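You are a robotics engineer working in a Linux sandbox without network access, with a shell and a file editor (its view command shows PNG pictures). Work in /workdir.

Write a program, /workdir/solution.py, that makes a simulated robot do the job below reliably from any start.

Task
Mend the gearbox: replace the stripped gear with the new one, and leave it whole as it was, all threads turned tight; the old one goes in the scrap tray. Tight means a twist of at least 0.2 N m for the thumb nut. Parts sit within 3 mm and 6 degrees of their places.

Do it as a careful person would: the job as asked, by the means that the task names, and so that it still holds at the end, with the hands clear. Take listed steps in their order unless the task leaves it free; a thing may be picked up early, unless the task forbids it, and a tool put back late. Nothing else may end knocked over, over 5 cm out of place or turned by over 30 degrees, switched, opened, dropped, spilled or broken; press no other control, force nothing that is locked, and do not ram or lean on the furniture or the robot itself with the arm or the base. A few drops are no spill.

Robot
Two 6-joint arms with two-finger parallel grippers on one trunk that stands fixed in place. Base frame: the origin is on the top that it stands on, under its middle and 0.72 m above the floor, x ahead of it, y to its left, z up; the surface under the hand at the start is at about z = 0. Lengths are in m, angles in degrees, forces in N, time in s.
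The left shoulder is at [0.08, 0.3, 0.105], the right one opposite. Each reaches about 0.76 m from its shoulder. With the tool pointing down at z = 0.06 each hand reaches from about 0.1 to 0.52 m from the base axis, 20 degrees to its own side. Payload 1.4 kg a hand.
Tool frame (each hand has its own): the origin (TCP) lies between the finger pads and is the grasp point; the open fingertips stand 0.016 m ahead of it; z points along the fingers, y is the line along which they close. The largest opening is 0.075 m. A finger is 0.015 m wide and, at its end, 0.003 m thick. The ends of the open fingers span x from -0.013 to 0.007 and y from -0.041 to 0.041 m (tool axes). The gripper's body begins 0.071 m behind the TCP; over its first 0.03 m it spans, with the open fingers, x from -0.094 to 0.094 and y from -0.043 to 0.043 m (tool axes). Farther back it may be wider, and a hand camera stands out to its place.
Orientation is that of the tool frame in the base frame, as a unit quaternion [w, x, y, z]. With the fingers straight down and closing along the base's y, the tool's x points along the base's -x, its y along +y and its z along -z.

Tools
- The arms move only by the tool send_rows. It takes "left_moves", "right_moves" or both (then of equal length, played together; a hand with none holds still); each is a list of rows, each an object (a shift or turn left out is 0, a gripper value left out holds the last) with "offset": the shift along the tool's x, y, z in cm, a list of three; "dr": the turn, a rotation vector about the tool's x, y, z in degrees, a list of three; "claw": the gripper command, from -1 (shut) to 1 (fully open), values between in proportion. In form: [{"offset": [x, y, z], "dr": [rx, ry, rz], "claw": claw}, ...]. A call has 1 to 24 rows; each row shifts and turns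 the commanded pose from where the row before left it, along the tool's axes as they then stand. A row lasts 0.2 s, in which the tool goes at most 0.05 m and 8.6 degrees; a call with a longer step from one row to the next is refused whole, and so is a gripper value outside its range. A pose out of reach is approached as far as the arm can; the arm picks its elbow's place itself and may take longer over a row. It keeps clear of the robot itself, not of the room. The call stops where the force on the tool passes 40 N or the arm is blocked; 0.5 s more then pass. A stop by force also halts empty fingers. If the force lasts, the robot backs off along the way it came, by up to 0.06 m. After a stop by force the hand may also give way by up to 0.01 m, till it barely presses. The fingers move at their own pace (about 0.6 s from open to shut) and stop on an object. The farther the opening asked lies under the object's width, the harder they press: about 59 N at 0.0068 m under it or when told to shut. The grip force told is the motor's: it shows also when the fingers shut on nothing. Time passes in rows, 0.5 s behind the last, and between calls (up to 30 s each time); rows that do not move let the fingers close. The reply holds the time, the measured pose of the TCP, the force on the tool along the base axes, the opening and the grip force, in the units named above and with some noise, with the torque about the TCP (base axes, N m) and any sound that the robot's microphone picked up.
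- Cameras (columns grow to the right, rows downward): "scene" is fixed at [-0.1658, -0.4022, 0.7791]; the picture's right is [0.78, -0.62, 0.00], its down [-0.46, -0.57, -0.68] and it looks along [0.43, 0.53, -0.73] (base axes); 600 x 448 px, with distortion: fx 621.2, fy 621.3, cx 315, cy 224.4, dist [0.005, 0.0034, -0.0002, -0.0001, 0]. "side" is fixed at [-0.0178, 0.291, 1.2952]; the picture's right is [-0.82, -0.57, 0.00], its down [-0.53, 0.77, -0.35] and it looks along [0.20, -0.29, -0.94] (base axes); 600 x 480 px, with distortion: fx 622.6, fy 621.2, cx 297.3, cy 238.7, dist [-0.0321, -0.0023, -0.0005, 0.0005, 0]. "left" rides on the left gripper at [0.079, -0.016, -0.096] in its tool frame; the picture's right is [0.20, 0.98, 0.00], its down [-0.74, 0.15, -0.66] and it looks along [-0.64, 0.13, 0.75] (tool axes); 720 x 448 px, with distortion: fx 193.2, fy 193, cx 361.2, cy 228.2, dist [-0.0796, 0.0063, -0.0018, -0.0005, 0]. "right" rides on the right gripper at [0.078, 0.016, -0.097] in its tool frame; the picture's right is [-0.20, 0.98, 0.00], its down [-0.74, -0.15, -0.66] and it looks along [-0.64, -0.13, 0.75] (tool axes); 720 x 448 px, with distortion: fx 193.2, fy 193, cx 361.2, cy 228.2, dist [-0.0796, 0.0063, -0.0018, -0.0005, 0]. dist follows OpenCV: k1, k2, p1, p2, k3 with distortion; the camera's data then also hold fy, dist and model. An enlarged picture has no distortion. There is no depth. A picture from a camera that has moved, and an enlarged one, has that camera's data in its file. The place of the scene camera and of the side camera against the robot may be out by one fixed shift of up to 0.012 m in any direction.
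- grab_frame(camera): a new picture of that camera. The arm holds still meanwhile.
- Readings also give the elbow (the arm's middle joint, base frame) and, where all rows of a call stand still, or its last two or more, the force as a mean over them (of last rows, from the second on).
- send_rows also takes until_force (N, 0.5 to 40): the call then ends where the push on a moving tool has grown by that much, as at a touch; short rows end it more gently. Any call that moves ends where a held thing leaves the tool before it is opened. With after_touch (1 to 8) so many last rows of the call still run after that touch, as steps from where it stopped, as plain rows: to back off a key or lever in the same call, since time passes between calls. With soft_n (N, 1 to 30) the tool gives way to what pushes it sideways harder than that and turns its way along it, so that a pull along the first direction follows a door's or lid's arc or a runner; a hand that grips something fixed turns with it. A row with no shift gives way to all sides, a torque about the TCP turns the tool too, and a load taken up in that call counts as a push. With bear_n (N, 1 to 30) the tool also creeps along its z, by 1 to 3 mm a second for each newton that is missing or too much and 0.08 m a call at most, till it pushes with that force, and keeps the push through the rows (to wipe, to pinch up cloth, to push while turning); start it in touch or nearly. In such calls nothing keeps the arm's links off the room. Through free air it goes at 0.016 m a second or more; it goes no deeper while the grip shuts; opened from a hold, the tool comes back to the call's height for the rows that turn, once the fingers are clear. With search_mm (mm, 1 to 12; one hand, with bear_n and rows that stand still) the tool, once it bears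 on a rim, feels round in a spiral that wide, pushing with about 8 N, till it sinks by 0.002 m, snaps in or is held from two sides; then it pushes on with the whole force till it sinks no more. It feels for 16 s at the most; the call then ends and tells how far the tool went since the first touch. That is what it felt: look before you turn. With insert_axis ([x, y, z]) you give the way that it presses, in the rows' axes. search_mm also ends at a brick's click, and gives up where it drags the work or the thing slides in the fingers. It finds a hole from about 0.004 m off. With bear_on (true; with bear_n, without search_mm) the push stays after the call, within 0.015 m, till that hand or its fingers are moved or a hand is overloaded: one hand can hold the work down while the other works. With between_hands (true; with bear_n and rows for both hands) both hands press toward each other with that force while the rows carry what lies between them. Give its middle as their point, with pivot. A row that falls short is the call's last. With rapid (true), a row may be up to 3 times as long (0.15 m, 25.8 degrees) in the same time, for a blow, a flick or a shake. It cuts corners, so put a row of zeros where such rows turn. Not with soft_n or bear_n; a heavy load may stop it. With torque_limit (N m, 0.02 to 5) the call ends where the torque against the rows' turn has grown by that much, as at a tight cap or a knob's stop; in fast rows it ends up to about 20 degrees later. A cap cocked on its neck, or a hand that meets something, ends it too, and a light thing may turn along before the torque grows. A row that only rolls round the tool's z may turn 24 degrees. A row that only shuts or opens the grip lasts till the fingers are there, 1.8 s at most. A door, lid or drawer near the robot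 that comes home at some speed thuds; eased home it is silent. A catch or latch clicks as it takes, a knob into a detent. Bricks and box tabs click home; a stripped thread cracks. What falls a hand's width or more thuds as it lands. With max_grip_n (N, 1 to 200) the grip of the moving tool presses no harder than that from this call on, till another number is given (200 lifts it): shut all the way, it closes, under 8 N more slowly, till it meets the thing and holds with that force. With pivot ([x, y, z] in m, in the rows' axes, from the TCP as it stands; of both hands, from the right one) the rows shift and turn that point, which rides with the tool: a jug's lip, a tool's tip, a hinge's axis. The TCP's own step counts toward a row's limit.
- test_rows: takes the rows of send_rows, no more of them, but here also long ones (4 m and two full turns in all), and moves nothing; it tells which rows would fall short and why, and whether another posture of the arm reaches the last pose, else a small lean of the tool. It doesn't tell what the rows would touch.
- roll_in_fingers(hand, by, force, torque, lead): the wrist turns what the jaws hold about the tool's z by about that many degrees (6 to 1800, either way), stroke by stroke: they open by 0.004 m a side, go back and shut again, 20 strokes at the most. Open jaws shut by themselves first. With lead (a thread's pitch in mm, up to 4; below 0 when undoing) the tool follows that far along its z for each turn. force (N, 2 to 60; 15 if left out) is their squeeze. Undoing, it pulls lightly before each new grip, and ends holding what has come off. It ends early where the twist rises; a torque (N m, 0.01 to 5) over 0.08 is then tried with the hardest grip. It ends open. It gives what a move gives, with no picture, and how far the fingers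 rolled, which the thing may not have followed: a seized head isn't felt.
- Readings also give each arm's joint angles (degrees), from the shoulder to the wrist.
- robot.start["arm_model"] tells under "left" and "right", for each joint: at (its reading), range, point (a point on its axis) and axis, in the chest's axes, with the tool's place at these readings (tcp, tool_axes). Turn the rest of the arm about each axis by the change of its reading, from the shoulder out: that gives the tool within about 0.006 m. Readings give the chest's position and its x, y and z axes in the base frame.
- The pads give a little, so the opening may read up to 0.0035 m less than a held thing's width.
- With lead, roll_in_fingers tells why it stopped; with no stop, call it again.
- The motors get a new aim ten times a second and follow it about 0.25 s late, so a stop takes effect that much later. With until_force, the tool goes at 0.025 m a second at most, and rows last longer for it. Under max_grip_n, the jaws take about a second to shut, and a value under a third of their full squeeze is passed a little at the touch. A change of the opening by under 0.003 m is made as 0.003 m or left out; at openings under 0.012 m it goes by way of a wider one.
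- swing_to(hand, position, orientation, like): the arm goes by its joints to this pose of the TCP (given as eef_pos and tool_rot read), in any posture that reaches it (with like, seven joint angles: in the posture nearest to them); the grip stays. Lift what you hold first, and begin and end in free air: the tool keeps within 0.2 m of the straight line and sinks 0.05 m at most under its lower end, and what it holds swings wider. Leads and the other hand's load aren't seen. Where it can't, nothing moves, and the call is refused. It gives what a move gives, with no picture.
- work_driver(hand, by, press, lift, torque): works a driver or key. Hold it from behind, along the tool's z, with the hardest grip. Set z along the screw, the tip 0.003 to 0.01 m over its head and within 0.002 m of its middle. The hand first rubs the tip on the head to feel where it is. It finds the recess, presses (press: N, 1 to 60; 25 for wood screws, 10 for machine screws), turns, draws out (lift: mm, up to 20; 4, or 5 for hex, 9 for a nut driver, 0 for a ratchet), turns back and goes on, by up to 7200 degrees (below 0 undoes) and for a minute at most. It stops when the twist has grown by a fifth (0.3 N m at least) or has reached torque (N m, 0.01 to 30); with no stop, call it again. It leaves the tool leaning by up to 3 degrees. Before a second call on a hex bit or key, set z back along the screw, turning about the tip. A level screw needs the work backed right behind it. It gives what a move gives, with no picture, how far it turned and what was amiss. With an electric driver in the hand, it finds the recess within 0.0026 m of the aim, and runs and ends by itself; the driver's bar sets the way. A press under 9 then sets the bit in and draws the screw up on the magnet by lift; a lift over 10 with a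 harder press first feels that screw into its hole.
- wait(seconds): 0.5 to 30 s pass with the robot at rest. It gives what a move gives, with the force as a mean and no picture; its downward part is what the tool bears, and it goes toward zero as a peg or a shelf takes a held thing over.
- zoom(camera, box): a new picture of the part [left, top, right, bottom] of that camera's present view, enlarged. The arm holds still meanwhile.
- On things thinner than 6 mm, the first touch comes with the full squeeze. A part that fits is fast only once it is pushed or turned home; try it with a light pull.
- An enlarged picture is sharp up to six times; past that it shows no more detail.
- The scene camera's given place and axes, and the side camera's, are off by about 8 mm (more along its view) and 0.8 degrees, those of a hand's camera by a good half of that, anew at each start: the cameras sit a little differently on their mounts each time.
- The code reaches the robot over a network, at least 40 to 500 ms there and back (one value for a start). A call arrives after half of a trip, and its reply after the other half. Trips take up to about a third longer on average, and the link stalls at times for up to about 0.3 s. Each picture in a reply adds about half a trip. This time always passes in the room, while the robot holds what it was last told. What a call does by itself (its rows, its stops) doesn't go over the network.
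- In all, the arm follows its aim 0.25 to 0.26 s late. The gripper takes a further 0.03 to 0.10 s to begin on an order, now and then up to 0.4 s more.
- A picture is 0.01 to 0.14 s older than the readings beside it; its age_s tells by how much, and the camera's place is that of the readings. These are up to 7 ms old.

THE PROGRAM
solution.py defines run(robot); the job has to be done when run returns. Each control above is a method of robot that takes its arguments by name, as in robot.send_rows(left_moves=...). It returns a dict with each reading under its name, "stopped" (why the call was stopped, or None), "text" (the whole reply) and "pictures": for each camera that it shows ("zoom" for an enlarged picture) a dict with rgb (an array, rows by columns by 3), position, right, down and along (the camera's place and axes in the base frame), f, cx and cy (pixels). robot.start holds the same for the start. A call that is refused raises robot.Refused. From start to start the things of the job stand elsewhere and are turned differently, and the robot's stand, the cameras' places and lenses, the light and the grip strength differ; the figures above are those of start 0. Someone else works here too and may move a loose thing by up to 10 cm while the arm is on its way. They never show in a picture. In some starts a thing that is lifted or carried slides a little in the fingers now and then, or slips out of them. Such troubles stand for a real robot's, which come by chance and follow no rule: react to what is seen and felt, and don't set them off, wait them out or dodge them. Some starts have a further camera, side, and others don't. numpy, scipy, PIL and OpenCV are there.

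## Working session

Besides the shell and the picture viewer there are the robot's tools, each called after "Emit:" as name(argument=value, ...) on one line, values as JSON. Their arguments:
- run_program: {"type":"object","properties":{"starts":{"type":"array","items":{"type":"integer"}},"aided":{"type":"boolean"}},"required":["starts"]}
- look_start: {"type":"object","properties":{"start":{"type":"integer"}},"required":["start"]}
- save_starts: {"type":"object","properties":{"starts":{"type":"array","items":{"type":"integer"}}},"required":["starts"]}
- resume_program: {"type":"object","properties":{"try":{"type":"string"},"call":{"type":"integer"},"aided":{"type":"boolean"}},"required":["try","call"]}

Start 0 reads:
time: 0.0
left_eef_pos: [0.3956, 0.2951, 0.1121]
left_tool_rot: [-0.012, -0.001, 1.0, -0.004]
left_contact_force: [-0.2, -0.6, -0.4]
left_torque: [0.04, 0.01, 0.0]
left_opening: 0.075
left_gripper_force: 0.0
left_joint angles: [0.5, 25.3, 0.0, 76.7, 79.3, 89.5, 0.6]
left_elbow: [0.193, 0.299, 0.3441]
right_eef_pos: [0.397, -0.2951, 0.1186]
right_tool_rot: [-0.016, -0.001, 1.0, 0.004]
right_contact_force: [-0.1, 0.0, -0.3]
right_torque: [0.01, 0.0, 0.03]
right_opening: 0.075
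right_gripper_force: 0.0
right_joint angles: [0.5, 26.4, 0.0, 73.8, 81.8, 89.5, 0.4]
right_elbow: [0.1971, -0.299, 0.342]
chest position: [0.0, -0.0, 0.105]
chest axes: [[1.0, 0.0, 0.0], [0.0, 1.0, 0.0], [0.0, 0.0, 1.0]]
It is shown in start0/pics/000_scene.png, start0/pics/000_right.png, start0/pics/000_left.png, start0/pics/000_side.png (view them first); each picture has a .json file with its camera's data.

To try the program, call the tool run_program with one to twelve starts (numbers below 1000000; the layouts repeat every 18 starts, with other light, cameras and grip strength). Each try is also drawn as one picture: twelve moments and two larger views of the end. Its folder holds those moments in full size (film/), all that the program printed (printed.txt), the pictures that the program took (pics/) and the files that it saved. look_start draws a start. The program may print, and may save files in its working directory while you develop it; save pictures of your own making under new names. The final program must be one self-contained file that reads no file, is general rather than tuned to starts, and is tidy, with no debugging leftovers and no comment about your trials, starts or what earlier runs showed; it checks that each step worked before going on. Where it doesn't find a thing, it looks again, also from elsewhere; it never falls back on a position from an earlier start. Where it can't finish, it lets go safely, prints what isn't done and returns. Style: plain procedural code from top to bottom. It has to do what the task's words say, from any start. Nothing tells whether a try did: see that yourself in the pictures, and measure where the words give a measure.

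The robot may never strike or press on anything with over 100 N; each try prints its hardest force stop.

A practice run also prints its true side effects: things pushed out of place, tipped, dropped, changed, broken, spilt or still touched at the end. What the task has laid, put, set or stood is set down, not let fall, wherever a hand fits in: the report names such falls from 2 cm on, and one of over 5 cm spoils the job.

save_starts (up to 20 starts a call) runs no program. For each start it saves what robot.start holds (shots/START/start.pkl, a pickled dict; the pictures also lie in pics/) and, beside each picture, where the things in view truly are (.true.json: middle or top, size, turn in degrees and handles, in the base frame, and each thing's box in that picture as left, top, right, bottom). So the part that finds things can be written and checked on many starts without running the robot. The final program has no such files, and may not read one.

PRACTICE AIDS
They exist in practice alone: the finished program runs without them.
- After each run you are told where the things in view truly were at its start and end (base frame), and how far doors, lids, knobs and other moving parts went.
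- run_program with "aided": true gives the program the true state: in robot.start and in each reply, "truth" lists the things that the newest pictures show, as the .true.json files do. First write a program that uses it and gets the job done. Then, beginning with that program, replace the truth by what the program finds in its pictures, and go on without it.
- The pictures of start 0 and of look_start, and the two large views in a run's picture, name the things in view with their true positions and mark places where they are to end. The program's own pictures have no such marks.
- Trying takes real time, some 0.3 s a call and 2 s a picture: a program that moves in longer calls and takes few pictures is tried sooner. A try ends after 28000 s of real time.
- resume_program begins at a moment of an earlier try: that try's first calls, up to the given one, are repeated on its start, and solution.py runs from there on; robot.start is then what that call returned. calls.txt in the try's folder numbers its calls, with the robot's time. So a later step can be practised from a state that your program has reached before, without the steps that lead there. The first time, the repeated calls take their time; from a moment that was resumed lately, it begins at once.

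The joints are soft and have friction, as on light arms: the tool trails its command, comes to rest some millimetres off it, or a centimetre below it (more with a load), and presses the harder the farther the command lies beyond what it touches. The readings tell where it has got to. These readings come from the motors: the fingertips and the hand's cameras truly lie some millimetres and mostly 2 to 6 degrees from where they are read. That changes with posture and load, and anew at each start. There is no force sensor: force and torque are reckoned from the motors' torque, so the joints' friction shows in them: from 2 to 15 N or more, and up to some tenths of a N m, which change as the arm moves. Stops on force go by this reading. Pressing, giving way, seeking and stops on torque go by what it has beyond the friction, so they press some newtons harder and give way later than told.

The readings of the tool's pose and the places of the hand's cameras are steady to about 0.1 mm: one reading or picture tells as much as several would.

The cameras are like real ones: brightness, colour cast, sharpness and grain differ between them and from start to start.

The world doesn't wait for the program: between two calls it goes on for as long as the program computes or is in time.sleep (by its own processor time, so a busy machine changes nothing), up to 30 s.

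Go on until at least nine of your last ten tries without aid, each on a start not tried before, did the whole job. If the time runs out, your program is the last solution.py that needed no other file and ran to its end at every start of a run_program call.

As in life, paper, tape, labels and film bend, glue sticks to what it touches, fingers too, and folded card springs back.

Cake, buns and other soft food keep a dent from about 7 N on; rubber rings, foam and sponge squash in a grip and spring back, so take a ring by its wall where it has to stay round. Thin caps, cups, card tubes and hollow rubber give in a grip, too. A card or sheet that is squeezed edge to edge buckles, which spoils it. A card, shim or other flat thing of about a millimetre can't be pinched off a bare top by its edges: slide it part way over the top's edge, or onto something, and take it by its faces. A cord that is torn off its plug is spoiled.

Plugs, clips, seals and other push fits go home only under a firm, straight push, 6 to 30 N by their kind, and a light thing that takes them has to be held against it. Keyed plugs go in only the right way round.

```bash
cd /workdir; ls -laR . | head -50; cat start0/pics/*.json; nproc; free -g; python3 -c "import cv2, scipy, numpy; print(cv2.__version__, scipy.__version__, numpy.__version__)"
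```

```text
.:
total 16
drwxr-xr-x  4 agent agent 4096 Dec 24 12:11 .
drwxr-xr-x 22 root  root  4096 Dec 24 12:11 ..
drwxr-xr-x  2 agent agent 4096 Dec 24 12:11 pics
drwxr-xr-x  3 agent agent 4096 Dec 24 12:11 start0

./pics:
total 8
drwxr-xr-x 2 agent agent 4096 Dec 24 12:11 .
drwxr-xr-x 4 agent agent 4096 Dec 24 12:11 ..

./start0:
total 12
drwxr-xr-x 3 agent agent 4096 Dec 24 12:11 .
drwxr-xr-x 4 agent agent 4096 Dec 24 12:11 ..
drwxr-xr-x 2 agent agent 4096 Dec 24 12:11 pics

./start0/pics:
total 1588
drwxr-xr-x 2 agent agent   4096 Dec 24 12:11 .
drwxr-xr-x 3 agent agent   4096 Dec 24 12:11 ..
-rw-r--r-- 1 agent agent    279 Jan  1  1970 000_left.json
-rw-r--r-- 1 agent agent 368595 Jan  1  1970 000_left.png
-rw-r--r-- 1 agent agent    277 Jan  1  1970 000_right.json
-rw-r--r-- 1 agent agent 393246 Jan  1  1970 000_right.png
-rw-r--r-- 1 agent agent    277 Jan  1  1970 000_scene.json
-rw-r--r-- 1 agent agent 357322 Jan  1  1970 000_scene.png
-rw-r--r-- 1 agent agent    279 Jan  1  1970 000_side.json
-rw-r--r-- 1 agent agent 473769 Jan  1  1970 000_side.png
{"position": [0.3192, 0.2793, 0.2096], "right": [-0.2046, 0.9789, -0.0033], "down": [0.7539, 0.1597, 0.6372], "along": [0.6243, 0.1279, -0.7707], "f": 193.2, "cx": 361.2, "cy": 228.2, "fy": 193.0, "dist": [-0.0796, 0.0063, -0.0018, -0.0005, 0], "model": "radial", "age_s": 0.039}{"position": [0.3212, -0.2804, 0.2177], "right": [0.2013, 0.9795, 0.0023], "down": [0.7608, -0.1579, 0.6295], "along": [0.617, -0.125, -0.777], "f": 193.2, "cx": 361.2, "cy": 228.2, "fy": 193.0, "dist": [-0.0796, 0.0063, -0.0018, -0.0005, 0], "model": "radial", "age_s": 0.042}{"position": [-0.1658, -0.4022, 0.7791], "right": [0.7815, -0.6239, 0.0], "down": [-0.4557, -0.5709, -0.6829], "along": [0.426, 0.5337, -0.7305], "f": 621.2, "cx": 315.0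, "cy": 224.4, "fy": 621.3, "dist": [0.005, 0.0034, -0.0002, -0.0001, 0], "model": "radial", "age_s": 0.034}{"position": [-0.0178, 0.291, 1.2952], "right": [-0.8235, -0.5673, 0.0], "down": [-0.5314, 0.7715, -0.3499], "along": [0.1985, -0.2882, -0.9368], "f": 622.6, "cx": 297.3, "cy": 238.7, "fy": 621.2, "dist": [-0.0321, -0.0023, -0.0005, 0.0005, 0], "model": "radial", "age_s": 0.039}2
               total        used        free      shared  buff/cache   available
Mem:               3           0           3           0           0           3
Swap:              0           0           0
4.12.0 1.16.1 2.3.5
```

View /workdir/start0/pics/000_scene.png

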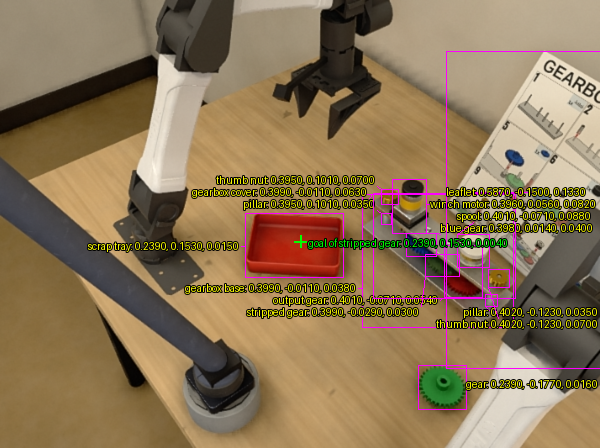

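View /workdir/start0/pics/000_side.png

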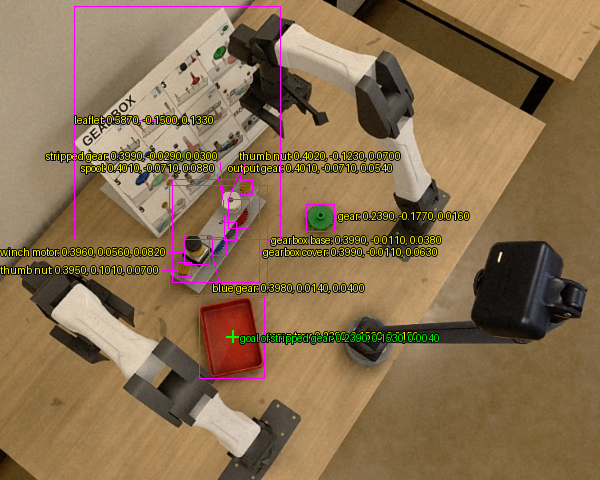

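View /workdir/start0/pics/000_left.png

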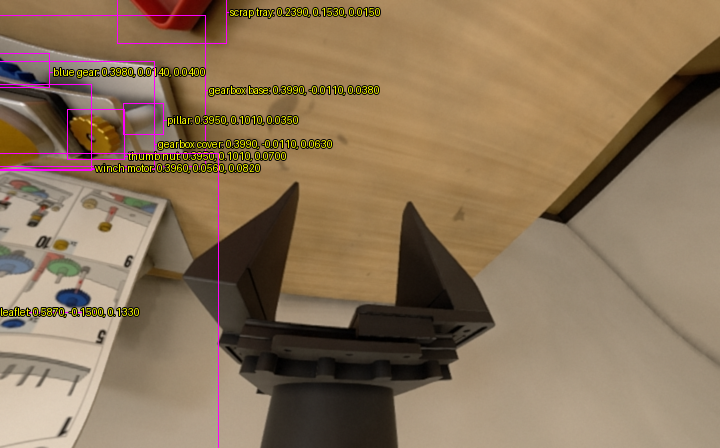

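View /workdir/start0/pics/000_right.png

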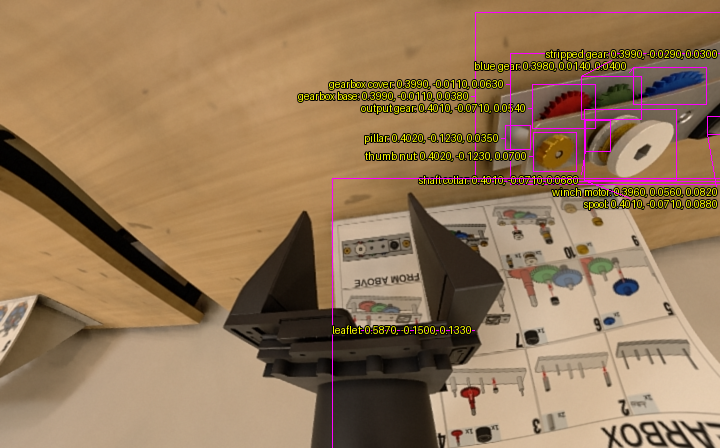

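Emit:
save_starts(starts=[0,1,2,3,4,5,6,7,8,9,10,11,12,13,14,15,16,17])

```text
shots/0: start.pkl, pics/000_scene.true.json, pics/000_right.true.json, pics/000_left.true.json, pics/000_side.true.json
shots/1: start.pkl, pics/000_scene.true.json, pics/000_right.true.json, pics/000_left.true.json, pics/000_side.true.json
shots/2: start.pkl, pics/000_scene.true.json, pics/000_right.true.json, pics/000_left.true.json, pics/000_side.true.json
shots/3: start.pkl, pics/000_scene.true.json, pics/000_right.true.json, pics/000_left.true.json, pics/000_side.true.json
shots/4: start.pkl, pics/000_scene.true.json, pics/000_right.true.json, pics/000_left.true.json, pics/000_side.true.json
shots/5: start.pkl, pics/000_scene.true.json, pics/000_right.true.json, pics/000_left.true.json, pics/000_side.true.json
shots/6: start.pkl, pics/000_scene.true.json, pics/000_right.true.json, pics/000_left.true.json, pics/000_side.true.json
shots/7: start.pkl, pics/000_scene.true.json, pics/000_right.true.json, pics/000_left.true.json, pics/000_side.true.json
shots/8: start.pkl, pics/000_scene.true.json, pics/000_right.true.json, pics/000_left.true.json, pics/000_side.true.json
shots/9: start.pkl, pics/000_scene.true.json, pics/000_right.true.json, pics/000_left.true.json, pics/000_side.true.json
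shots/10: start.pkl, pics/000_scene.true.json, pics/000_right.true.json, pics/000_left.true.json, pics/000_side.true.json
shots/11: start.pkl, pics/000_scene.true.json, pics/000_right.true.json, pics/000_left.true.json, pics/000_side.true.json
shots/12: start.pkl, pics/000_scene.true.json, pics/000_right.true.json, pics/000_left.true.json, pics/000_side.true.json
shots/13: start.pkl, pics/000_scene.true.json, pics/000_right.true.json, pics/000_left.true.json, pics/000_side.true.json
shots/14: start.pkl, pics/000_scene.true.json, pics/000_right.true.json, pics/000_left.true.json, pics/000_side.true.json
shots/15: start.pkl, pics/000_scene.true.json, pics/000_right.true.json, pics/000_left.true.json, pics/000_side.true.json
shots/16: start.pkl, pics/000_scene.true.json, pics/000_right.true.json, pics/000_left.true.json, pics/000_side.true.json
shots/17: start.pkl, pics/000_scene.true.json, pics/000_right.true.json, pics/000_left.true.json, pics/000_side.true.json
```

```bash
cd /workdir; ls -R shots/0; cat shots/0/pics/000_side.true.json; echo; python3 -c "
import pickle
s=pickle.load(open('shots/0/start.pkl','rb'))
for k,v in s.items():
    if k=='pictures':
        for c,p in v.items(): print(c,{a:(b if a!='rgb' else b.shape) for a,b in p.items()})
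    else: print(k,repr(v))
"
```

```text
shots/0:
pics
start.pkl

shots/0/pics:
000_left.json
000_left.png
000_left.true.json
000_right.json
000_right.png
000_right.true.json
000_scene.json
000_scene.png
000_scene.true.json
000_side.json
000_side.png
000_side.true.json
{"time_s": 0.0, "things": [{"name": "gearbox base", "centre": [0.399, -0.011, 0.038], "size": [0.26, 0.08, 0.076], "yaw": -88.0, "tilt": 0, "foot_top_z": [0.0, 0.076], "box": [169, 185, 267, 295]}, {"name": "output gear", "centre": [0.401, -0.071, 0.054], "size": [0.064, 0.064, 0.08], "yaw": -88.0, "tilt": 0, "foot_top_z": [0.014, 0.094], "box": [228, 199, 249, 228]}, {"name": "gear", "centre": [0.239, -0.177, 0.016], "size": [0.064, 0.064, 0.031], "yaw": -100.0, "tilt": 0, "foot_top_z": [0.0, 0.031], "box": [306, 204, 334, 231]}, {"name": "blue gear", "centre": [0.398, 0.014, 0.04], "size": [0.064, 0.064, 0.031], "yaw": -88.0, "tilt": 0, "foot_top_z": [0.024, 0.055], "box": [212, 237, 226, 255]}, {"name": "pillar", "centre": [0.395, 0.101, 0.035], "size": [0.016, 0.016, 0.042], "yaw": -88.0, "tilt": 0, "foot_top_z": [0.014, 0.056]}, {"name": "pillar", "centre": [0.402, -0.123, 0.035], "size": [0.016, 0.016, 0.042], "yaw": -88.0, "tilt": 0, "foot_top_z": [0.014, 0.056]}, {"name": "gearbox cover", "centre": [0.399, -0.011, 0.063], "size": [0.256, 0.048, 0.014], "yaw": -88.0, "tilt": 0, "foot_top_z": [0.056, 0.07], "box": [172, 179, 259, 282]}, {"name": "shaft collar", "centre": [0.401, -0.071, 0.068], "size": [0.024, 0.024, 0.01], "yaw": -88.0, "tilt": 0, "foot_top_z": [0.063, 0.073]}, {"name": "thumb nut", "centre": [0.395, 0.101, 0.07], "size": [0.027, 0.027, 0.014], "yaw": -88.0, "tilt": 0, "foot_top_z": [0.063, 0.077], "box": [177, 262, 191, 276]}, {"name": "thumb nut", "centre": [0.402, -0.123, 0.07],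 "size": [0.027, 0.027, 0.014], "yaw": -88.0, "tilt": 0, "foot_top_z": [0.063, 0.077], "box": [239, 180, 252, 194]}, {"name": "winch motor", "centre": [0.396, 0.056, 0.082], "size": [0.038, 0.038, 0.096], "yaw": -88.0, "tilt": 0, "foot_top_z": [0.034, 0.13], "box": [184, 235, 209, 264]}, {"name": "spool", "centre": [0.401, -0.071, 0.088], "size": [0.042, 0.042, 0.026], "yaw": -88.0, "tilt": 0, "foot_top_z": [0.075, 0.101], "box": [221, 191, 241, 213]}, {"name": "stripped gear", "centre": [0.399, -0.029, 0.03], "size": [0.064, 0.064, 0.031], "yaw": -88.0, "tilt": 0, "foot_top_z": [0.014, 0.045], "box": [224, 222, 236, 240]}, {"name": "scrap tray", "top": [0.239, 0.153, 0.004], "size": [0.144, 0.104], "yaw": 137.0}, {"name": "scrap tray", "centre": [0.239, 0.153, 0.015], "size": [0.15, 0.11, 0.03], "yaw": 137.0, "tilt": 0, "foot_top_z": [0.0, 0.03], "box": [199, 297, 264, 378]}, {"name": "leaflet", "centre": [0.587, -0.15, 0.133], "size": [0.42, 0.193, 0.265], "yaw": -95.0, "tilt": 0, "foot_top_z": [0.0, 0.265], "box": [74, 6, 280, 239]}]}
stopped None
text 'time: 0.0\nleft_eef_pos: [0.3956, 0.2951, 0.1121]\nleft_tool_rot: [-0.012, -0.001, 1.0, -0.004]\nleft_contact_force: [-0.2, -0.6, -0.4]\nleft_torque: [0.04, 0.01, 0.0]\nleft_opening: 0.075\nleft_gripper_force: 0.0\nleft_joint angles: [0.5, 25.3, 0.0, 76.7, 79.3, 89.5, 0.6]\nleft_elbow: [0.193, 0.299, 0.3441]\nright_eef_pos: [0.397, -0.2951, 0.1186]\nright_tool_rot: [-0.016, -0.001, 1.0, 0.004]\nright_contact_force: [-0.1, 0.0, -0.3]\nright_torque: [0.01, 0.0, 0.03]\nright_opening: 0.075\nright_gripper_force: 0.0\nright_joint angles: [0.5, 26.4, 0.0, 73.8, 81.8, 89.5, 0.4]\nright_elbow: [0.1971, -0.299, 0.342]\nchest position: [0.0, -0.0, 0.105]\nchest axes: [[1.0, 0.0, 0.0], [0.0, 1.0, 0.0], [0.0, 0.0, 1.0]]'
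time 0.0
left_eef_pos [0.3956, 0.2951, 0.1121]
left_tool_rot [-0.012, -0.001, 1.0, -0.004]
left_contact_force [-0.2, -0.6, -0.4]
left_torque [0.04, 0.01, 0.0]
left_opening 0.075
left_gripper_force 0.0
left_joint angles [0.5, 25.3, 0.0, 76.7, 79.3, 89.5, 0.6]
left_elbow [0.193, 0.299, 0.3441]
right_eef_pos [0.397, -0.2951, 0.1186]
right_tool_rot [-0.016, -0.001, 1.0, 0.004]
right_contact_force [-0.1, 0.0, -0.3]
right_torque [0.01, 0.0, 0.03]
right_opening 0.075
right_gripper_force 0.0
right_joint angles [0.5, 26.4, 0.0, 73.8, 81.8, 89.5, 0.4]
right_elbow [0.1971, -0.299, 0.342]
chest position [0.0, -0.0, 0.105]
chest axes [[1.0, 0.0, 0.0], [0.0, 1.0, 0.0], [0.0, 0.0, 1.0]]
scene {'position': array([-0.1658, -0.4022,  0.7791]), 'right': array([ 0.7815, -0.6239,  0.    ]), 'down': array([-0.4557, -0.5709, -0.6829]), 'along': array([ 0.426 ,  0.5337, -0.7305]), 'f': 621.2, 'cx': 315.0, 'cy': 224.4, 'fy': 621.3, 'dist': array([ 0.005 ,  0.0034, -0.0002, -0.0001,  0.    ]), 'model': 'radial', 'age_s': 0.034, 'rgb': (448, 600, 3)}
right {'position': array([ 0.3212, -0.2804,  0.2177]), 'right': array([0.2013, 0.9795, 0.0023]), 'down': array([ 0.7608, -0.1579,  0.6295]), 'along': array([ 0.617, -0.125, -0.777]), 'f': 193.2, 'cx': 361.2, 'cy': 228.2, 'fy': 193.0, 'dist': array([-0.0796,  0.0063, -0.0018, -0.0005,  0.    ]), 'model': 'radial', 'age_s': 0.042, 'rgb': (448, 720, 3)}
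left {'position': array([0.3192, 0.2793, 0.2096]), 'right': array([-0.2046,  0.9789, -0.0033]), 'down': array([0.7539, 0.1597, 0.6372]), 'along': array([ 0.6243,  0.1279, -0.7707]), 'f': 193.2, 'cx': 361.2, 'cy': 228.2, 'fy': 193.0, 'dist': array([-0.0796,  0.0063, -0.0018, -0.0005,  0.    ]), 'model': 'radial', 'age_s': 0.039, 'rgb': (448, 720, 3)}
side {'position': array([-0.0178,  0.291 ,  1.2952]), 'right': array([-0.8235, -0.5673,  0.    ]), 'down': array([-0.5314,  0.7715, -0.3499]), 'along': array([ 0.1985, -0.2882, -0.9368]), 'f': 622.6, 'cx': 297.3, 'cy': 238.7, 'fy': 621.2, 'dist': array([-0.0321, -0.0023, -0.0005,  0.0005,  0.    ]), 'model': 'radial', 'age_s': 0.039, 'rgb': (480, 600, 3)}
arm_model {'left': {'at': [0.49, 25.34, 0.0, 76.69, 79.34, 89.49, 0.57], 'range': [[-148.0, 173.0], [-88.0, 118.0], [0.0, 0.0], [2.0, 175.0], [-88.0, 88.0], [2.0, 178.0], [-118.0, 118.0]], 'point': [[0.06, 0.3, -0.0409], [0.08, 0.2998, 0.0], [0.08, 0.2998, 0.0], [0.193, 0.2988, 0.2386], [0.4451, 0.2967, 0.2462], [0.4828, 0.2964, 0.1713], [0.4425, 0.2964, 0.137]], 'axis': [[0.0, 0.0, -1.0], [0.0086, 1.0, 0.0], [0.0, 0.0, 0.0], [0.0086, 1.0, 0.0], [0.0086, 1.0, 0.0], [0.9997, -0.0086, -0.0239], [0.024, 0.0086, 0.9997]], 'slides': [False, False, False, False, False, False, False], 'tcp': [0.3954, 0.2952, 0.0071], 'tool_axes': [[-0.9997, -0.0014, 0.024], [-0.0016, 1.0, -0.0086], [-0.024, -0.0086, -0.9997]]}, 'right': {'at': [0.5, 26.37, 0.0, 73.82, 81.76, 89.46, 0.42], 'range': [[-148.0, 173.0], [-88.0, 118.0], [0.0, 0.0], [2.0, 175.0], [-88.0, 88.0], [2.0, 178.0], [-118.0, 118.0]], 'point': [[0.06, -0.3, -0.0409], [0.08, -0.2998, 0.0], [0.08, -0.2998, 0.0], [0.1972, -0.2988, 0.2366], [0.449, -0.2965, 0.2523], [0.486, -0.2962, 0.177], [0.4453, -0.2963, 0.1431]], 'axis': [[0.0, 0.0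, 1.0], [-0.0088, 1.0, 0.0], [0.0, 0.0, 0.0], [-0.0088, 1.0, 0.0], [-0.0088, 1.0, 0.0], [-0.9994, -0.0088, 0.0339], [-0.034, 0.0092, -0.9994]], 'slides': [False, False, False, False, False, False, False], 'tcp': [0.3969, -0.2951, 0.0136], 'tool_axes': [[-0.9994, -0.0014, 0.034], [-0.0011, 1.0, 0.0092], [-0.034, 0.0092, -0.9994]]}}
```

```bash
cd /workdir; cat > tab.py <<'E'
import json,glob,pickle
for s in range(18):
    th={}
    for f in glob.glob(f'shots/{s}/pics/*.true.json'):
        for t in json.load(open(f))['things']:
            if 'centre' in t: th[(t['name'],tuple(t['centre']))]=t
    st=pickle.load(open(f'shots/{s}/start.pkl','rb'))
    print('==',s,list(st['pictures']),st['left_eef_pos'],st['right_eef_pos'],st['chest position'], st['pictures']['scene']['position'])
    for k in sorted(th):
        t=th[k]; print('   ',t['name'],t['centre'],t['size'],t['yaw'])
E
python3 tab.py | head -150
```

```text
== 0 ['scene', 'right', 'left', 'side'] [0.3956, 0.2951, 0.1121] [0.397, -0.2951, 0.1186] [0.0, -0.0, 0.105] [-0.1658 -0.4022  0.7791]
    blue gear [0.398, 0.014, 0.04] [0.064, 0.064, 0.031] -88.0
    gear [0.239, -0.177, 0.016] [0.064, 0.064, 0.031] -100.0
    gearbox base [0.399, -0.011, 0.038] [0.26, 0.08, 0.076] -88.0
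    gearbox cover [0.399, -0.011, 0.063] [0.256, 0.048, 0.014] -88.0
    leaflet [0.587, -0.15, 0.133] [0.42, 0.193, 0.265] -95.0
    output gear [0.401, -0.071, 0.054] [0.064, 0.064, 0.08] -88.0
    pillar [0.395, 0.101, 0.035] [0.016, 0.016, 0.042] -88.0
    pillar [0.402, -0.123, 0.035] [0.016, 0.016, 0.042] -88.0
    scrap tray [0.239, 0.153, 0.015] [0.15, 0.11, 0.03] 137.0
    shaft collar [0.401, -0.071, 0.068] [0.024, 0.024, 0.01] -88.0
    spool [0.401, -0.071, 0.088] [0.042, 0.042, 0.026] -88.0
    stripped gear [0.399, -0.029, 0.03] [0.064, 0.064, 0.031] -88.0
    thumb nut [0.395, 0.101, 0.07] [0.027, 0.027, 0.014] -88.0
    thumb nut [0.402, -0.123, 0.07] [0.027, 0.027, 0.014] -88.0
    winch motor [0.396, 0.056, 0.082] [0.038, 0.038, 0.096] -88.0
== 1 ['scene', 'right', 'left', 'side'] [0.3967, 0.2954, 0.1281] [0.3975, -0.2956, 0.1244] [-0.0001, -0.0001, 0.1049] [0.2036 1.0414 0.3794]
    blue gear [0.25, 0.238, 0.04] [0.064, 0.064, 0.031] -129.0
    gear [0.325, -0.007, 0.016] [0.064, 0.064, 0.031] -3.0
    gearbox base [0.235, 0.218, 0.038] [0.26, 0.08, 0.076] -129.0
    gearbox cover [0.235, 0.218, 0.063] [0.256, 0.048, 0.014] -129.0
    leaflet [0.52, 0.267, 0.133] [0.42, 0.193, 0.265] -84.0
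    output gear [0.197, 0.171, 0.054] [0.064, 0.064, 0.08] -129.0
    pillar [0.165, 0.131, 0.035] [0.016, 0.016, 0.042] -129.0
    pillar [0.305, 0.306, 0.035] [0.016, 0.016, 0.042] -129.0
    shaft collar [0.197, 0.171, 0.068] [0.024, 0.024, 0.01] -129.0
    spacer [0.25, 0.238, 0.019] [0.016, 0.016, 0.01] -129.0
    spool [0.197, 0.171, 0.088] [0.042, 0.042, 0.026] -129.0
    stripped gear [0.224, 0.204, 0.03] [0.064, 0.064, 0.031] -129.0
    thumb nut [0.165, 0.131, 0.07] [0.027, 0.027, 0.014] -129.0
    thumb nut [0.305, 0.306, 0.07] [0.027, 0.027, 0.014] -129.0
    winch motor [0.277, 0.271, 0.082] [0.038, 0.038, 0.096] -129.0
== 2 ['scene', 'right', 'left', 'side'] [0.397, 0.2959, 0.1134] [0.3978, -0.2952, 0.1193] [-0.0, 0.0, 0.105] [-0.0779  0.4838  0.7746]
    blue gear [0.184, 0.075, 0.04] [0.064, 0.064, 0.031] -92.0
    gear [0.385, -0.149, 0.016] [0.064, 0.064, 0.031] -153.0
    gearbox base [0.183, 0.05, 0.038] [0.26, 0.08, 0.076] -92.0
    gearbox cover [0.183, 0.05, 0.063] [0.256, 0.048, 0.014] -92.0
    leaflet [0.6, -0.103, 0.133] [0.42, 0.193, 0.265] -95.0
    output gear [0.181, -0.01, 0.054] [0.064, 0.064, 0.08] -92.0
    pillar [0.188, 0.162, 0.035] [0.016, 0.016, 0.042] -92.0
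    scrap tray [0.379, 0.045, 0.015] [0.15, 0.11, 0.03] -138.0
    spool [0.181, -0.01, 0.088] [0.042, 0.042, 0.026] -92.0
    stripped gear [0.182, 0.033, 0.03] [0.064, 0.064, 0.031] -92.0
    thumb nut [0.179, -0.062, 0.07] [0.027, 0.027, 0.014] -92.0
    thumb nut [0.188, 0.162, 0.07] [0.027, 0.027, 0.014] -92.0
    winch motor [0.186, 0.117, 0.082] [0.038, 0.038, 0.096] -92.0
== 3 ['scene', 'right', 'left', 'side'] [0.3981, 0.2946, 0.1131] [0.3966, -0.295, 0.1193] [0.0, 0.0001, 0.1049] [-0.2013  0.6393  0.4374]
    blue gear [0.256, -0.027, 0.04] [0.064, 0.064, 0.031] -108.0
    gear [0.331, -0.246, 0.016] [0.064, 0.064, 0.031] 177.0
    gearbox base [0.248, -0.05, 0.038] [0.26, 0.08, 0.076] -108.0
    gearbox cover [0.248, -0.05, 0.063] [0.256, 0.048, 0.014] -108.0
    leaflet [0.574, -0.05, 0.133] [0.42, 0.193, 0.265] -86.0
    output gear [0.229, -0.108, 0.054] [0.064, 0.064, 0.08] -108.0
    pillar [0.213, -0.157, 0.035] [0.016, 0.016, 0.042] -108.0
    scrap tray [0.324, 0.26, 0.015] [0.15, 0.11, 0.03] -87.0
    shaft collar [0.229, -0.108, 0.068] [0.024, 0.024, 0.01] -108.0
    spacer [0.256, -0.027, 0.019] [0.016, 0.016, 0.01] -108.0
    spool [0.229, -0.108, 0.088] [0.042, 0.042, 0.026] -108.0
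    stripped gear [0.243, -0.067, 0.03] [0.064, 0.064, 0.031] -108.0
    thumb nut [0.213, -0.157, 0.07] [0.027, 0.027, 0.014] -108.0
    thumb nut [0.284, 0.056, 0.07] [0.027, 0.027, 0.014] -108.0
    winch motor [0.27, 0.013, 0.082] [0.038, 0.038, 0.096] -108.0
== 4 ['scene', 'right', 'left', 'side'] [0.3931, 0.2951, 0.1134] [0.3987, -0.2953, 0.1189] [0.0, -0.0, 0.1047] [ 0.0446 -0.7954  0.3213]
    blue gear [0.31, -0.146, 0.04] [0.064, 0.064, 0.031] -76.0
    gear [0.176, -0.063, 0.016] [0.064, 0.064, 0.031] 59.0
    gearbox base [0.316, -0.17, 0.038] [0.26, 0.08, 0.076] -76.0
    gearbox cover [0.316, -0.17, 0.063] [0.256, 0.048, 0.014] -76.0
    output gear [0.331, -0.228, 0.054] [0.064, 0.064, 0.08] -76.0
    pillar [0.289, -0.061, 0.035] [0.016, 0.016, 0.042] -76.0
    pillar [0.344, -0.279, 0.035] [0.016, 0.016, 0.042] -76.0
    scrap tray [0.324, 0.16, 0.015] [0.15, 0.11, 0.03] -87.0
    shaft collar [0.331, -0.228, 0.068] [0.024, 0.024, 0.01] -76.0
    spacer [0.31, -0.146, 0.019] [0.016, 0.016, 0.01] -76.0
    spool [0.331, -0.228, 0.088] [0.042, 0.042, 0.026] -76.0
    stripped gear [0.321, -0.187, 0.03] [0.064, 0.064, 0.031] -76.0
    thumb nut [0.289, -0.061, 0.07] [0.027, 0.027, 0.014] -76.0
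    thumb nut [0.344, -0.279, 0.07] [0.027, 0.027, 0.014] -76.0
    winch motor [0.3, -0.105, 0.082] [0.038, 0.038, 0.096] -76.0
== 5 ['scene', 'right', 'left', 'side'] [0.3961, 0.2955, 0.1123] [0.3983, -0.2947, 0.1194] [-0.0, -0.0001, 0.1052] [-0.1872  0.5324  0.7686]
    blue gear [0.23, 0.038, 0.04] [0.064, 0.064, 0.031] -143.0
    gear [0.255, -0.28, 0.016] [0.064, 0.064, 0.031] -46.0
    gearbox base [0.211, 0.024, 0.038] [0.26, 0.08, 0.076] -143.0
    gearbox cover [0.211, 0.024, 0.063] [0.256, 0.048, 0.014] -143.0
    leaflet [0.467, 0.009, 0.133] [0.42, 0.193, 0.265] -86.0
    output gear [0.162, -0.012, 0.054] [0.064, 0.064, 0.08] -143.0
    pillar [0.121, -0.043, 0.035] [0.016, 0.016, 0.042] -143.0
    pillar [0.3, 0.091, 0.035] [0.016, 0.016, 0.042] -143.0
    scrap tray [0.274, 0.31, 0.015] [0.15, 0.11, 0.03] -87.0
    spool [0.162, -0.012, 0.088] [0.042, 0.042, 0.026] -143.0
    stripped gear [0.196, 0.013, 0.03] [0.064, 0.064, 0.031] -143.0
    thumb nut [0.121, -0.043, 0.07] [0.027, 0.027, 0.014] -143.0
    thumb nut [0.3, 0.091, 0.07] [0.027, 0.027, 0.014] -143.0
    winch motor [0.264, 0.064, 0.082] [0.038, 0.038, 0.096] -143.0
== 6 ['scene', 'right', 'left', 'side'] [0.3957, 0.2951, 0.1129] [0.3973, -0.2957, 0.1194] [-0.0001, 0.0001, 0.1051] [-0.2869  0.5675  1.0794]
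    blue gear [0.198, -0.017, 0.04] [0.064, 0.064, 0.031] -80.0
    gear [0.258, -0.254, 0.016] [0.064, 0.064, 0.031] -114.0
    gearbox base [0.203, -0.041, 0.038] [0.26, 0.08, 0.076] -80.0
    gearbox cover [0.203, -0.041, 0.063] [0.256, 0.048, 0.014] -80.0
    leaflet [0.547, 0.022, 0.133] [0.42, 0.193, 0.265] -89.0
    output gear [0.213, -0.1, 0.054] [0.064, 0.064, 0.08] -80.0
    pillar [0.183, 0.07, 0.035] [0.016, 0.016, 0.042] -80.0
    scrap tray [0.324, 0.26, 0.015] [0.15, 0.11, 0.03] -87.0
    spool [0.213, -0.1, 0.088] [0.042, 0.042, 0.026] -80.0
    stripped gear [0.206, -0.058, 0.03] [0.064, 0.064, 0.031] -80.0
    thumb nut [0.183, 0.07, 0.07] [0.027, 0.027, 0.014] -80.0
    thumb nut [0.222, -0.151, 0.07] [0.027, 0.027, 0.014] -80.0
    winch motor [0.191, 0.025, 0.082] [0.038, 0.038, 0.096] -80.0
== 7 ['scene', 'right', 'left', 'side'] [0.3965, 0.2952, 0.1129] [0.3977, -0.2955, 0.1191] [0.0001, -0.0, 0.1051] [-0.6034  0.6485  0.7656]
    blue gear [0.247, 0.024, 0.04] [0.064, 0.064, 0.031] -119.0
    gear [0.239, -0.266, 0.016] [0.064, 0.064, 0.031] -180.0
    gearbox base [0.235, 0.003, 0.038] [0.26, 0.08, 0.076] -119.0
    gearbox cover [0.235, 0.003, 0.063] [0.256, 0.048, 0.014] -119.0
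    leaflet [0.554, -0.106, 0.133] [0.42, 0.193, 0.265] -81.0
    output gear [0.205, -0.05, 0.054] [0.064, 0.064, 0.08] -119.0
    pillar [0.18, -0.095, 0.035] [0.016, 0.016, 0.042] -119.0
    pillar [0.289, 0.101, 0.035] [0.016, 0.016, 0.042] -119.0
    scrap tray [0.324, 0.26, 0.015] [0.15, 0.11, 0.03] -87.0
    shaft collar [0.205, -0.05, 0.068] [0.024, 0.024, 0.01] -119.0
    spool [0.205, -0.05, 0.088] [0.042, 0.042, 0.026] -119.0
    stripped gear [0.226, -0.013, 0.03] [0.064, 0.064, 0.031] -119.0
    thumb nut [0.18, -0.095, 0.07] [0.027, 0.027, 0.014] -119.0
    thumb nut [0.289, 0.101, 0.07] [0.027, 0.027, 0.014] -119.0
    winch motor [0.267, 0.061, 0.082] [0.038, 0.038, 0.096] -119.0
== 8 ['scene', 'right', 'left', 'side'] [0.3987, 0.2954, 0.1125] [0.3973, -0.2953, 0.1198] [-0.0001, -0.0001, 0.1051] [-0.0995  1.128   0.4823]
    blue gear [0.379, 0.057, 0.04] [0.064, 0.064, 0.031] -134.0
    gear [0.188, -0.177, 0.016] [0.064, 0.064, 0.031] -138.0
    gearbox base [0.362, 0.04, 0.038] [0.26, 0.08, 0.076] -134.0
    gearbox cover [0.362, 0.04, 0.063] [0.256, 0.048, 0.014] -134.0
    output gear [0.32, -0.003, 0.054] [0.064, 0.064, 0.08] -134.0
    pillar [0.284, -0.041, 0.035] [0.016, 0.016, 0.042] -134.0
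    pillar [0.44, 0.12, 0.035] [0.016, 0.016, 0.042] -134.0
    scrap tray [0.249, 0.306, 0.015] [0.15, 0.11, 0.03] 4.0
    shaft collar [0.32, -0.003, 0.068] [0.024, 0.024, 0.01] -134.0
    spacer [0.379, 0.057, 0.019] [0.016, 0.016, 0.01] -134.0
    spool [0.32, -0.003, 0.088] [0.042, 0.042, 0.026] -134.0
    stripped gear [0.35, 0.027, 0.03] [0.064, 0.064, 0.031] -134.0
    thumb nut [0.284, -0.041, 0.07] [0.027, 0.027, 0.014] -134.0
    thumb nut [0.44, 0.12, 0.07] [0.027, 0.027, 0.014] -134.0
    winch motor [0.409, 0.088, 0.082] [0.038, 0.038, 0.096] -134.0
== 9 ['scene', 'right', 'left', 'side'] [0.3978, 0.2959, 0.1124] [0.3975, -0.2954, 0.1192] [0.0, 0.0001, 0.105] [-0.5951  0.8691  0.4436]
    blue gear [0.268, -0.022, 0.04] [0.064, 0.064, 0.031] -118.0
    gear [0.427, -0.307, 0.016] [0.064, 0.064, 0.031] -48.0
    gearbox base [0.256, -0.044, 0.038] [0.26, 0.08, 0.076] -118.0
    gearbox cover [0.256, -0.044, 0.063] [0.256, 0.048, 0.014] -118.0
    output gear [0.228, -0.097, 0.054] [0.064, 0.064, 0.08] -118.0
    pillar [0.204, -0.143, 0.035] [0.016, 0.016, 0.042] -118.0
    pillar [0.309, 0.055, 0.035] [0.016, 0.016, 0.042] -118.0
    scrap tray [0.324, 0.26, 0.015] [0.15, 0.11, 0.03] -87.0
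    shaft collar [0.228, -0.097, 0.068] [0.024, 0.024, 0.01] -118.0
    spacer [0.268, -0.022, 0.019] [0.016, 0.016, 0.01] -118.0Exception ignored on flushing sys.stdout:
BrokenPipeError: [Errno 32] Broken pipe
```

```bash
cd /workdir; mkdir -p v; python3 -c "
from PIL import Image
for cam,cols in (('scene',3),):
  for part in range(2):
    ims=[Image.open(f'shots/{s}/pics/000_{cam}.png') for s in range(part*9,part*9+9)]
    W=max(i.width for i in ims);H=max(i.height for i in ims)
    M=Image.new('RGB',(W*3,H*3))
    for k,i in enumerate(ims): M.paste(i,((k%3)*W,(k//3)*H))
    M.save(f'v/{cam}{part}.png')
"
```

```text
(no output)
```

View /workdir/v/scene0.png

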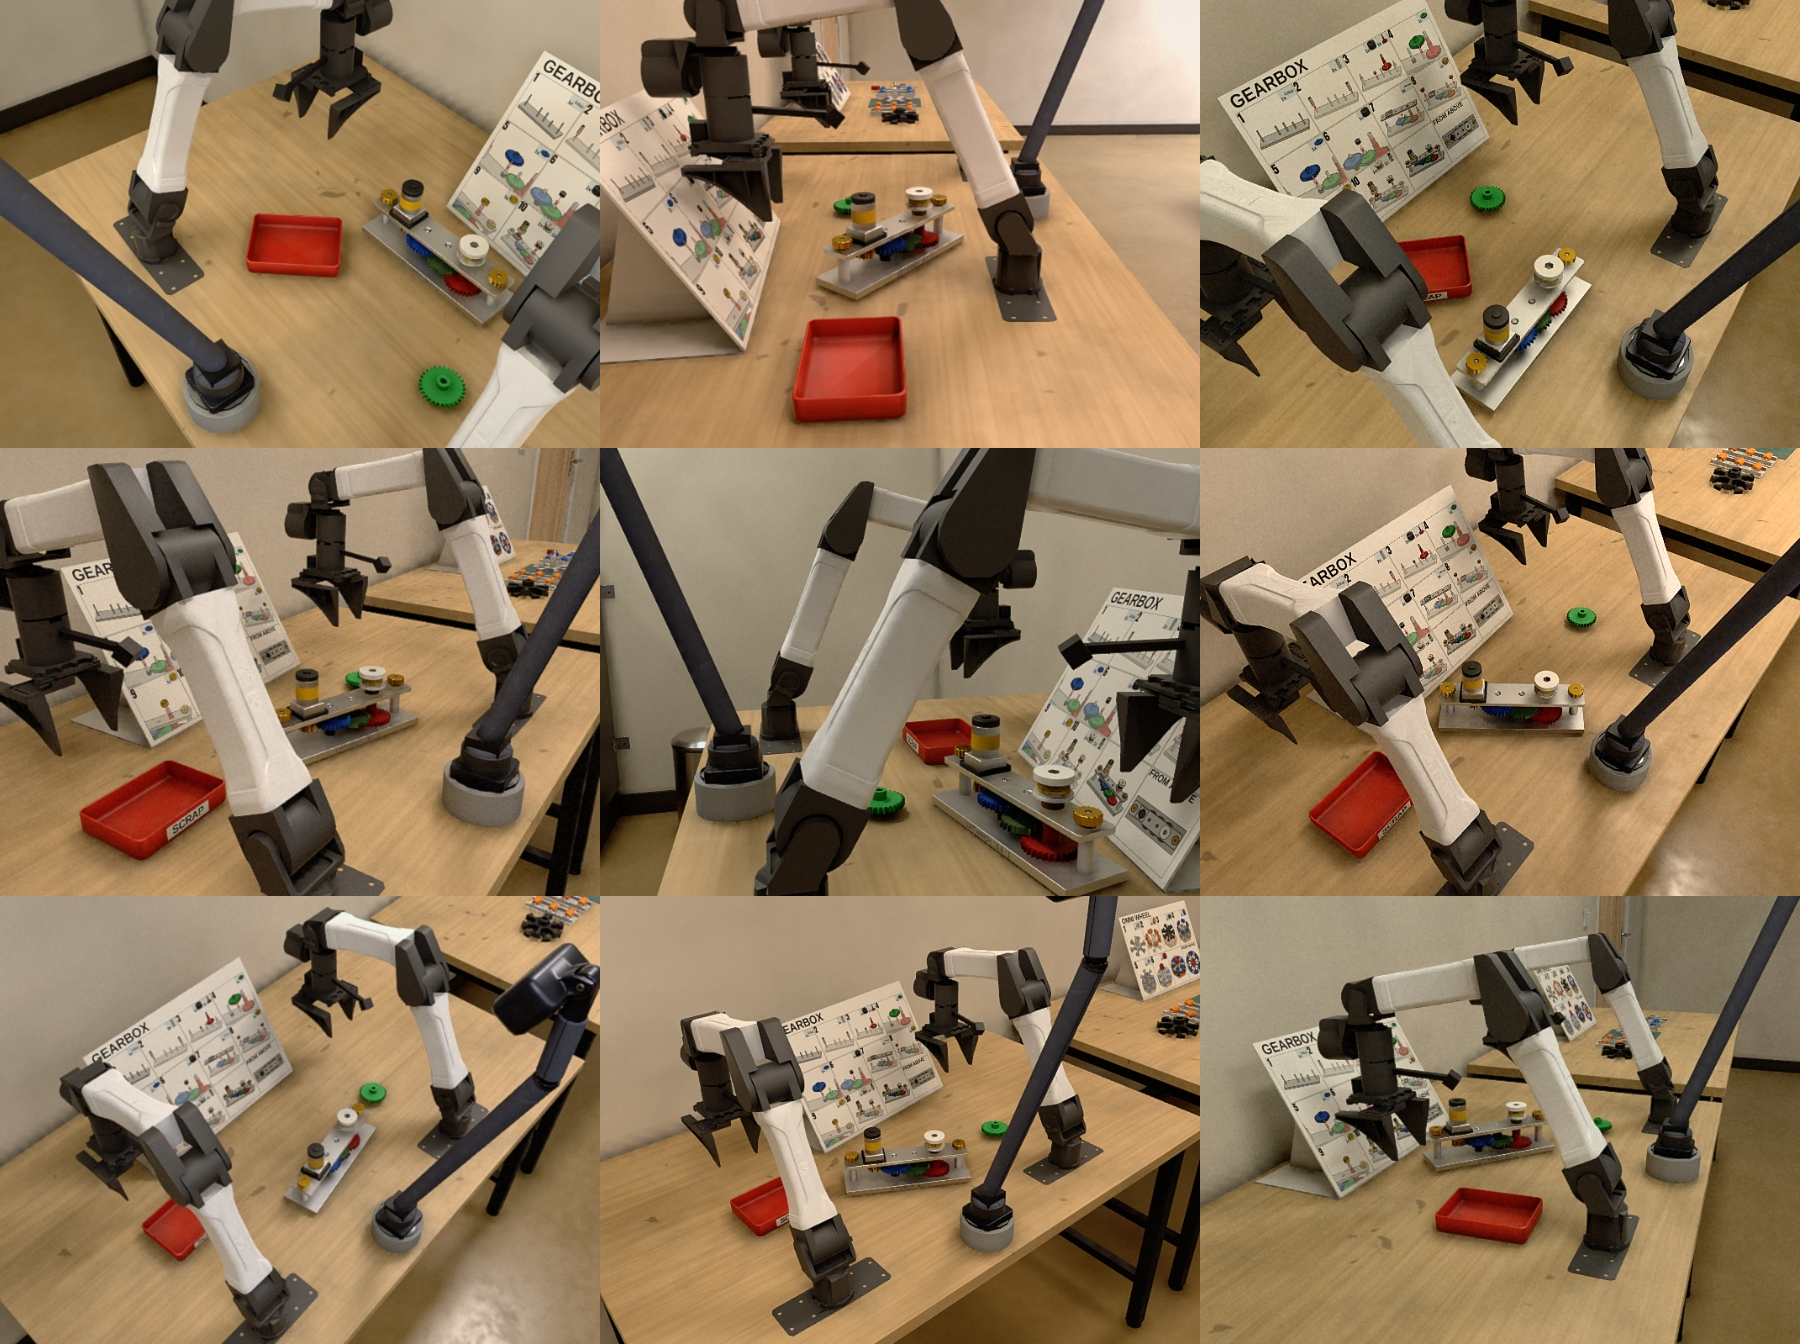

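```bash
cd /workdir; cat > tab.py <<'E'
import json,glob,pickle
for s in range(18):
    th={}
    for f in glob.glob(f'shots/{s}/pics/*.true.json'):
        for t in json.load(open(f))['things']:
            if 'centre' in t: th[t['name']]=t
    st=pickle.load(open(f'shots/{s}/start.pkl','rb'))
    print(s,len(st['pictures']),' | '.join(f"{n[:9]} {th[n]['centre'][:2]} {th[n]['yaw']}" for n in ('gearbox base','gear','scrap tray','leaflet') if n in th), [n for n in th if n not in ('gearbox base','gear','scrap tray','leaflet','blue gear','gearbox cover','output gear','pillar','shaft collar','spacer','spool','stripped gear','thumb nut','winch motor')], st['pictures']['side']['position'] if 'side' in st['pictures'] else None)
E
python3 tab.py
cat > solution.py <<'E'
import numpy as np
from PIL import Image
def run(robot):
    print(dir(robot))
    def z(cam, box, name):
        r = robot.zoom(camera=cam, box=box)
        p = r['pictures']['zoom']
        print(name, {k:(v if k!='rgb' else v.shape) for k,v in p.items()}, r.get('time'))
        Image.fromarray(p['rgb']).save(name+'.png')
    z('scene',[20,0,280,220],'leaf')
    z('scene',[20,80,140,170],'leaf1')
    z('scene',[120,20,240,110],'leaf2')
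    z('scene',[60,130,180,220],'leaf3')
    z('scene',[150,80,270,170],'leaf4')
    z('scene',[240,240,400,410],'box')
    z('scene',[260,175,320,225],'gear')
E
```

```text
0 4 gearbox b [0.399, -0.011] -88.0 | gear [0.239, -0.177] -100.0 | scrap tra [0.239, 0.153] 137.0 | leaflet [0.587, -0.15] -95.0 [] [-0.0178  0.291   1.2952]
1 4 gearbox b [0.235, 0.218] -129.0 | gear [0.325, -0.007] -3.0 | leaflet [0.52, 0.267] -84.0 [] [-0.1876 -0.5579  0.6364]
2 4 gearbox b [0.183, 0.05] -92.0 | gear [0.385, -0.149] -153.0 | scrap tra [0.379, 0.045] -138.0 | leaflet [0.6, -0.103] -95.0 [] [ 0.1184 -0.0427  0.9971]
3 4 gearbox b [0.248, -0.05] -108.0 | gear [0.331, -0.246] 177.0 | scrap tra [0.324, 0.26] -87.0 | leaflet [0.574, -0.05] -86.0 [] [-0.0503 -0.004   0.9314]
4 4 gearbox b [0.316, -0.17] -76.0 | gear [0.176, -0.063] 59.0 | scrap tra [0.324, 0.16] -87.0 [] [-0.3691 -0.812   0.8226]
5 4 gearbox b [0.211, 0.024] -143.0 | gear [0.255, -0.28] -46.0 | scrap tra [0.274, 0.31] -87.0 | leaflet [0.467, 0.009] -86.0 [] [-0.7208  1.3125  1.5875]
6 4 gearbox b [0.203, -0.041] -80.0 | gear [0.258, -0.254] -114.0 | scrap tra [0.324, 0.26] -87.0 | leaflet [0.547, 0.022] -89.0 [] [-0.0373 -0.1967  0.9255]
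7 4 gearbox b [0.235, 0.003] -119.0 | gear [0.239, -0.266] -180.0 | scrap tra [0.324, 0.26] -87.0 | leaflet [0.554, -0.106] -81.0 [] [-0.252  0.091  1.276]
8 4 gearbox b [0.362, 0.04] -134.0 | gear [0.188, -0.177] -138.0 | scrap tra [0.249, 0.306] 4.0 [] [ 0.0396 -0.0014  1.0016]
9 4 gearbox b [0.256, -0.044] -118.0 | gear [0.427, -0.307] -48.0 | scrap tra [0.324, 0.26] -87.0 [] [-0.0114  0.1689  1.0147]
10 4 gearbox b [0.2, -0.009] -109.0 | gear [0.284, -0.214] 152.0 | scrap tra [0.324, 0.26] -87.0 | leaflet [0.53, -0.197] -109.0 [] [0.1183 0.1274 0.9976]
11 4 gearbox b [0.324, 0.014] -109.0 | gear [0.347, -0.265] 147.0 | scrap tra [0.324, 0.26] -87.0 | leaflet [0.552, -0.003] -82.0 [] [-0.1205  0.086   1.276 ]
12 4 gearbox b [0.332, -0.098] -85.0 | gear [0.159, -0.222] -127.0 | scrap tra [0.274, 0.21] -87.0 | leaflet [0.535, -0.012] -97.0 [] [-0.0679  0.1104  0.938 ]
13 4 gearbox b [0.266, 0.033] -121.0 | gear [0.22, -0.217] 25.0 | scrap tra [0.274, 0.31] -87.0 | leaflet [0.498, -0.153] -91.0 [] [-0.1415  0.1458  1.3414]
14 4 gearbox b [0.375, -0.167] -104.0 | gear [0.233, -0.08] 77.0 | scrap tra [0.324, 0.26] -87.0 | leaflet [0.599, -0.03] -93.0 [] [0.0152 0.0211 0.9755]
15 4 gearbox b [0.303, 0.208] -50.0 | gear [0.297, -0.03] 21.0 | scrap tra [0.274, 0.56] -87.0 | leaflet [0.556, 0.152] -94.0 [] [ 0.007  -0.0198  1.064 ]
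16 4 gearbox b [0.259, 0.069] -55.0 | gear [0.378, -0.297] -47.0 | scrap tra [0.324, 0.36] -87.0 | leaflet [0.548, 0.081] -93.0 [] [-0.1069 -0.0154  1.0055]
17 4 gearbox b [0.313, 0.288] -128.0 | gear [0.253, -0.063] -104.0 | scrap tra [0.274, 0.51] -87.0 | leaflet [0.559, 0.081] -93.0 [] [-0.3812  0.9096  1.519 ]
```

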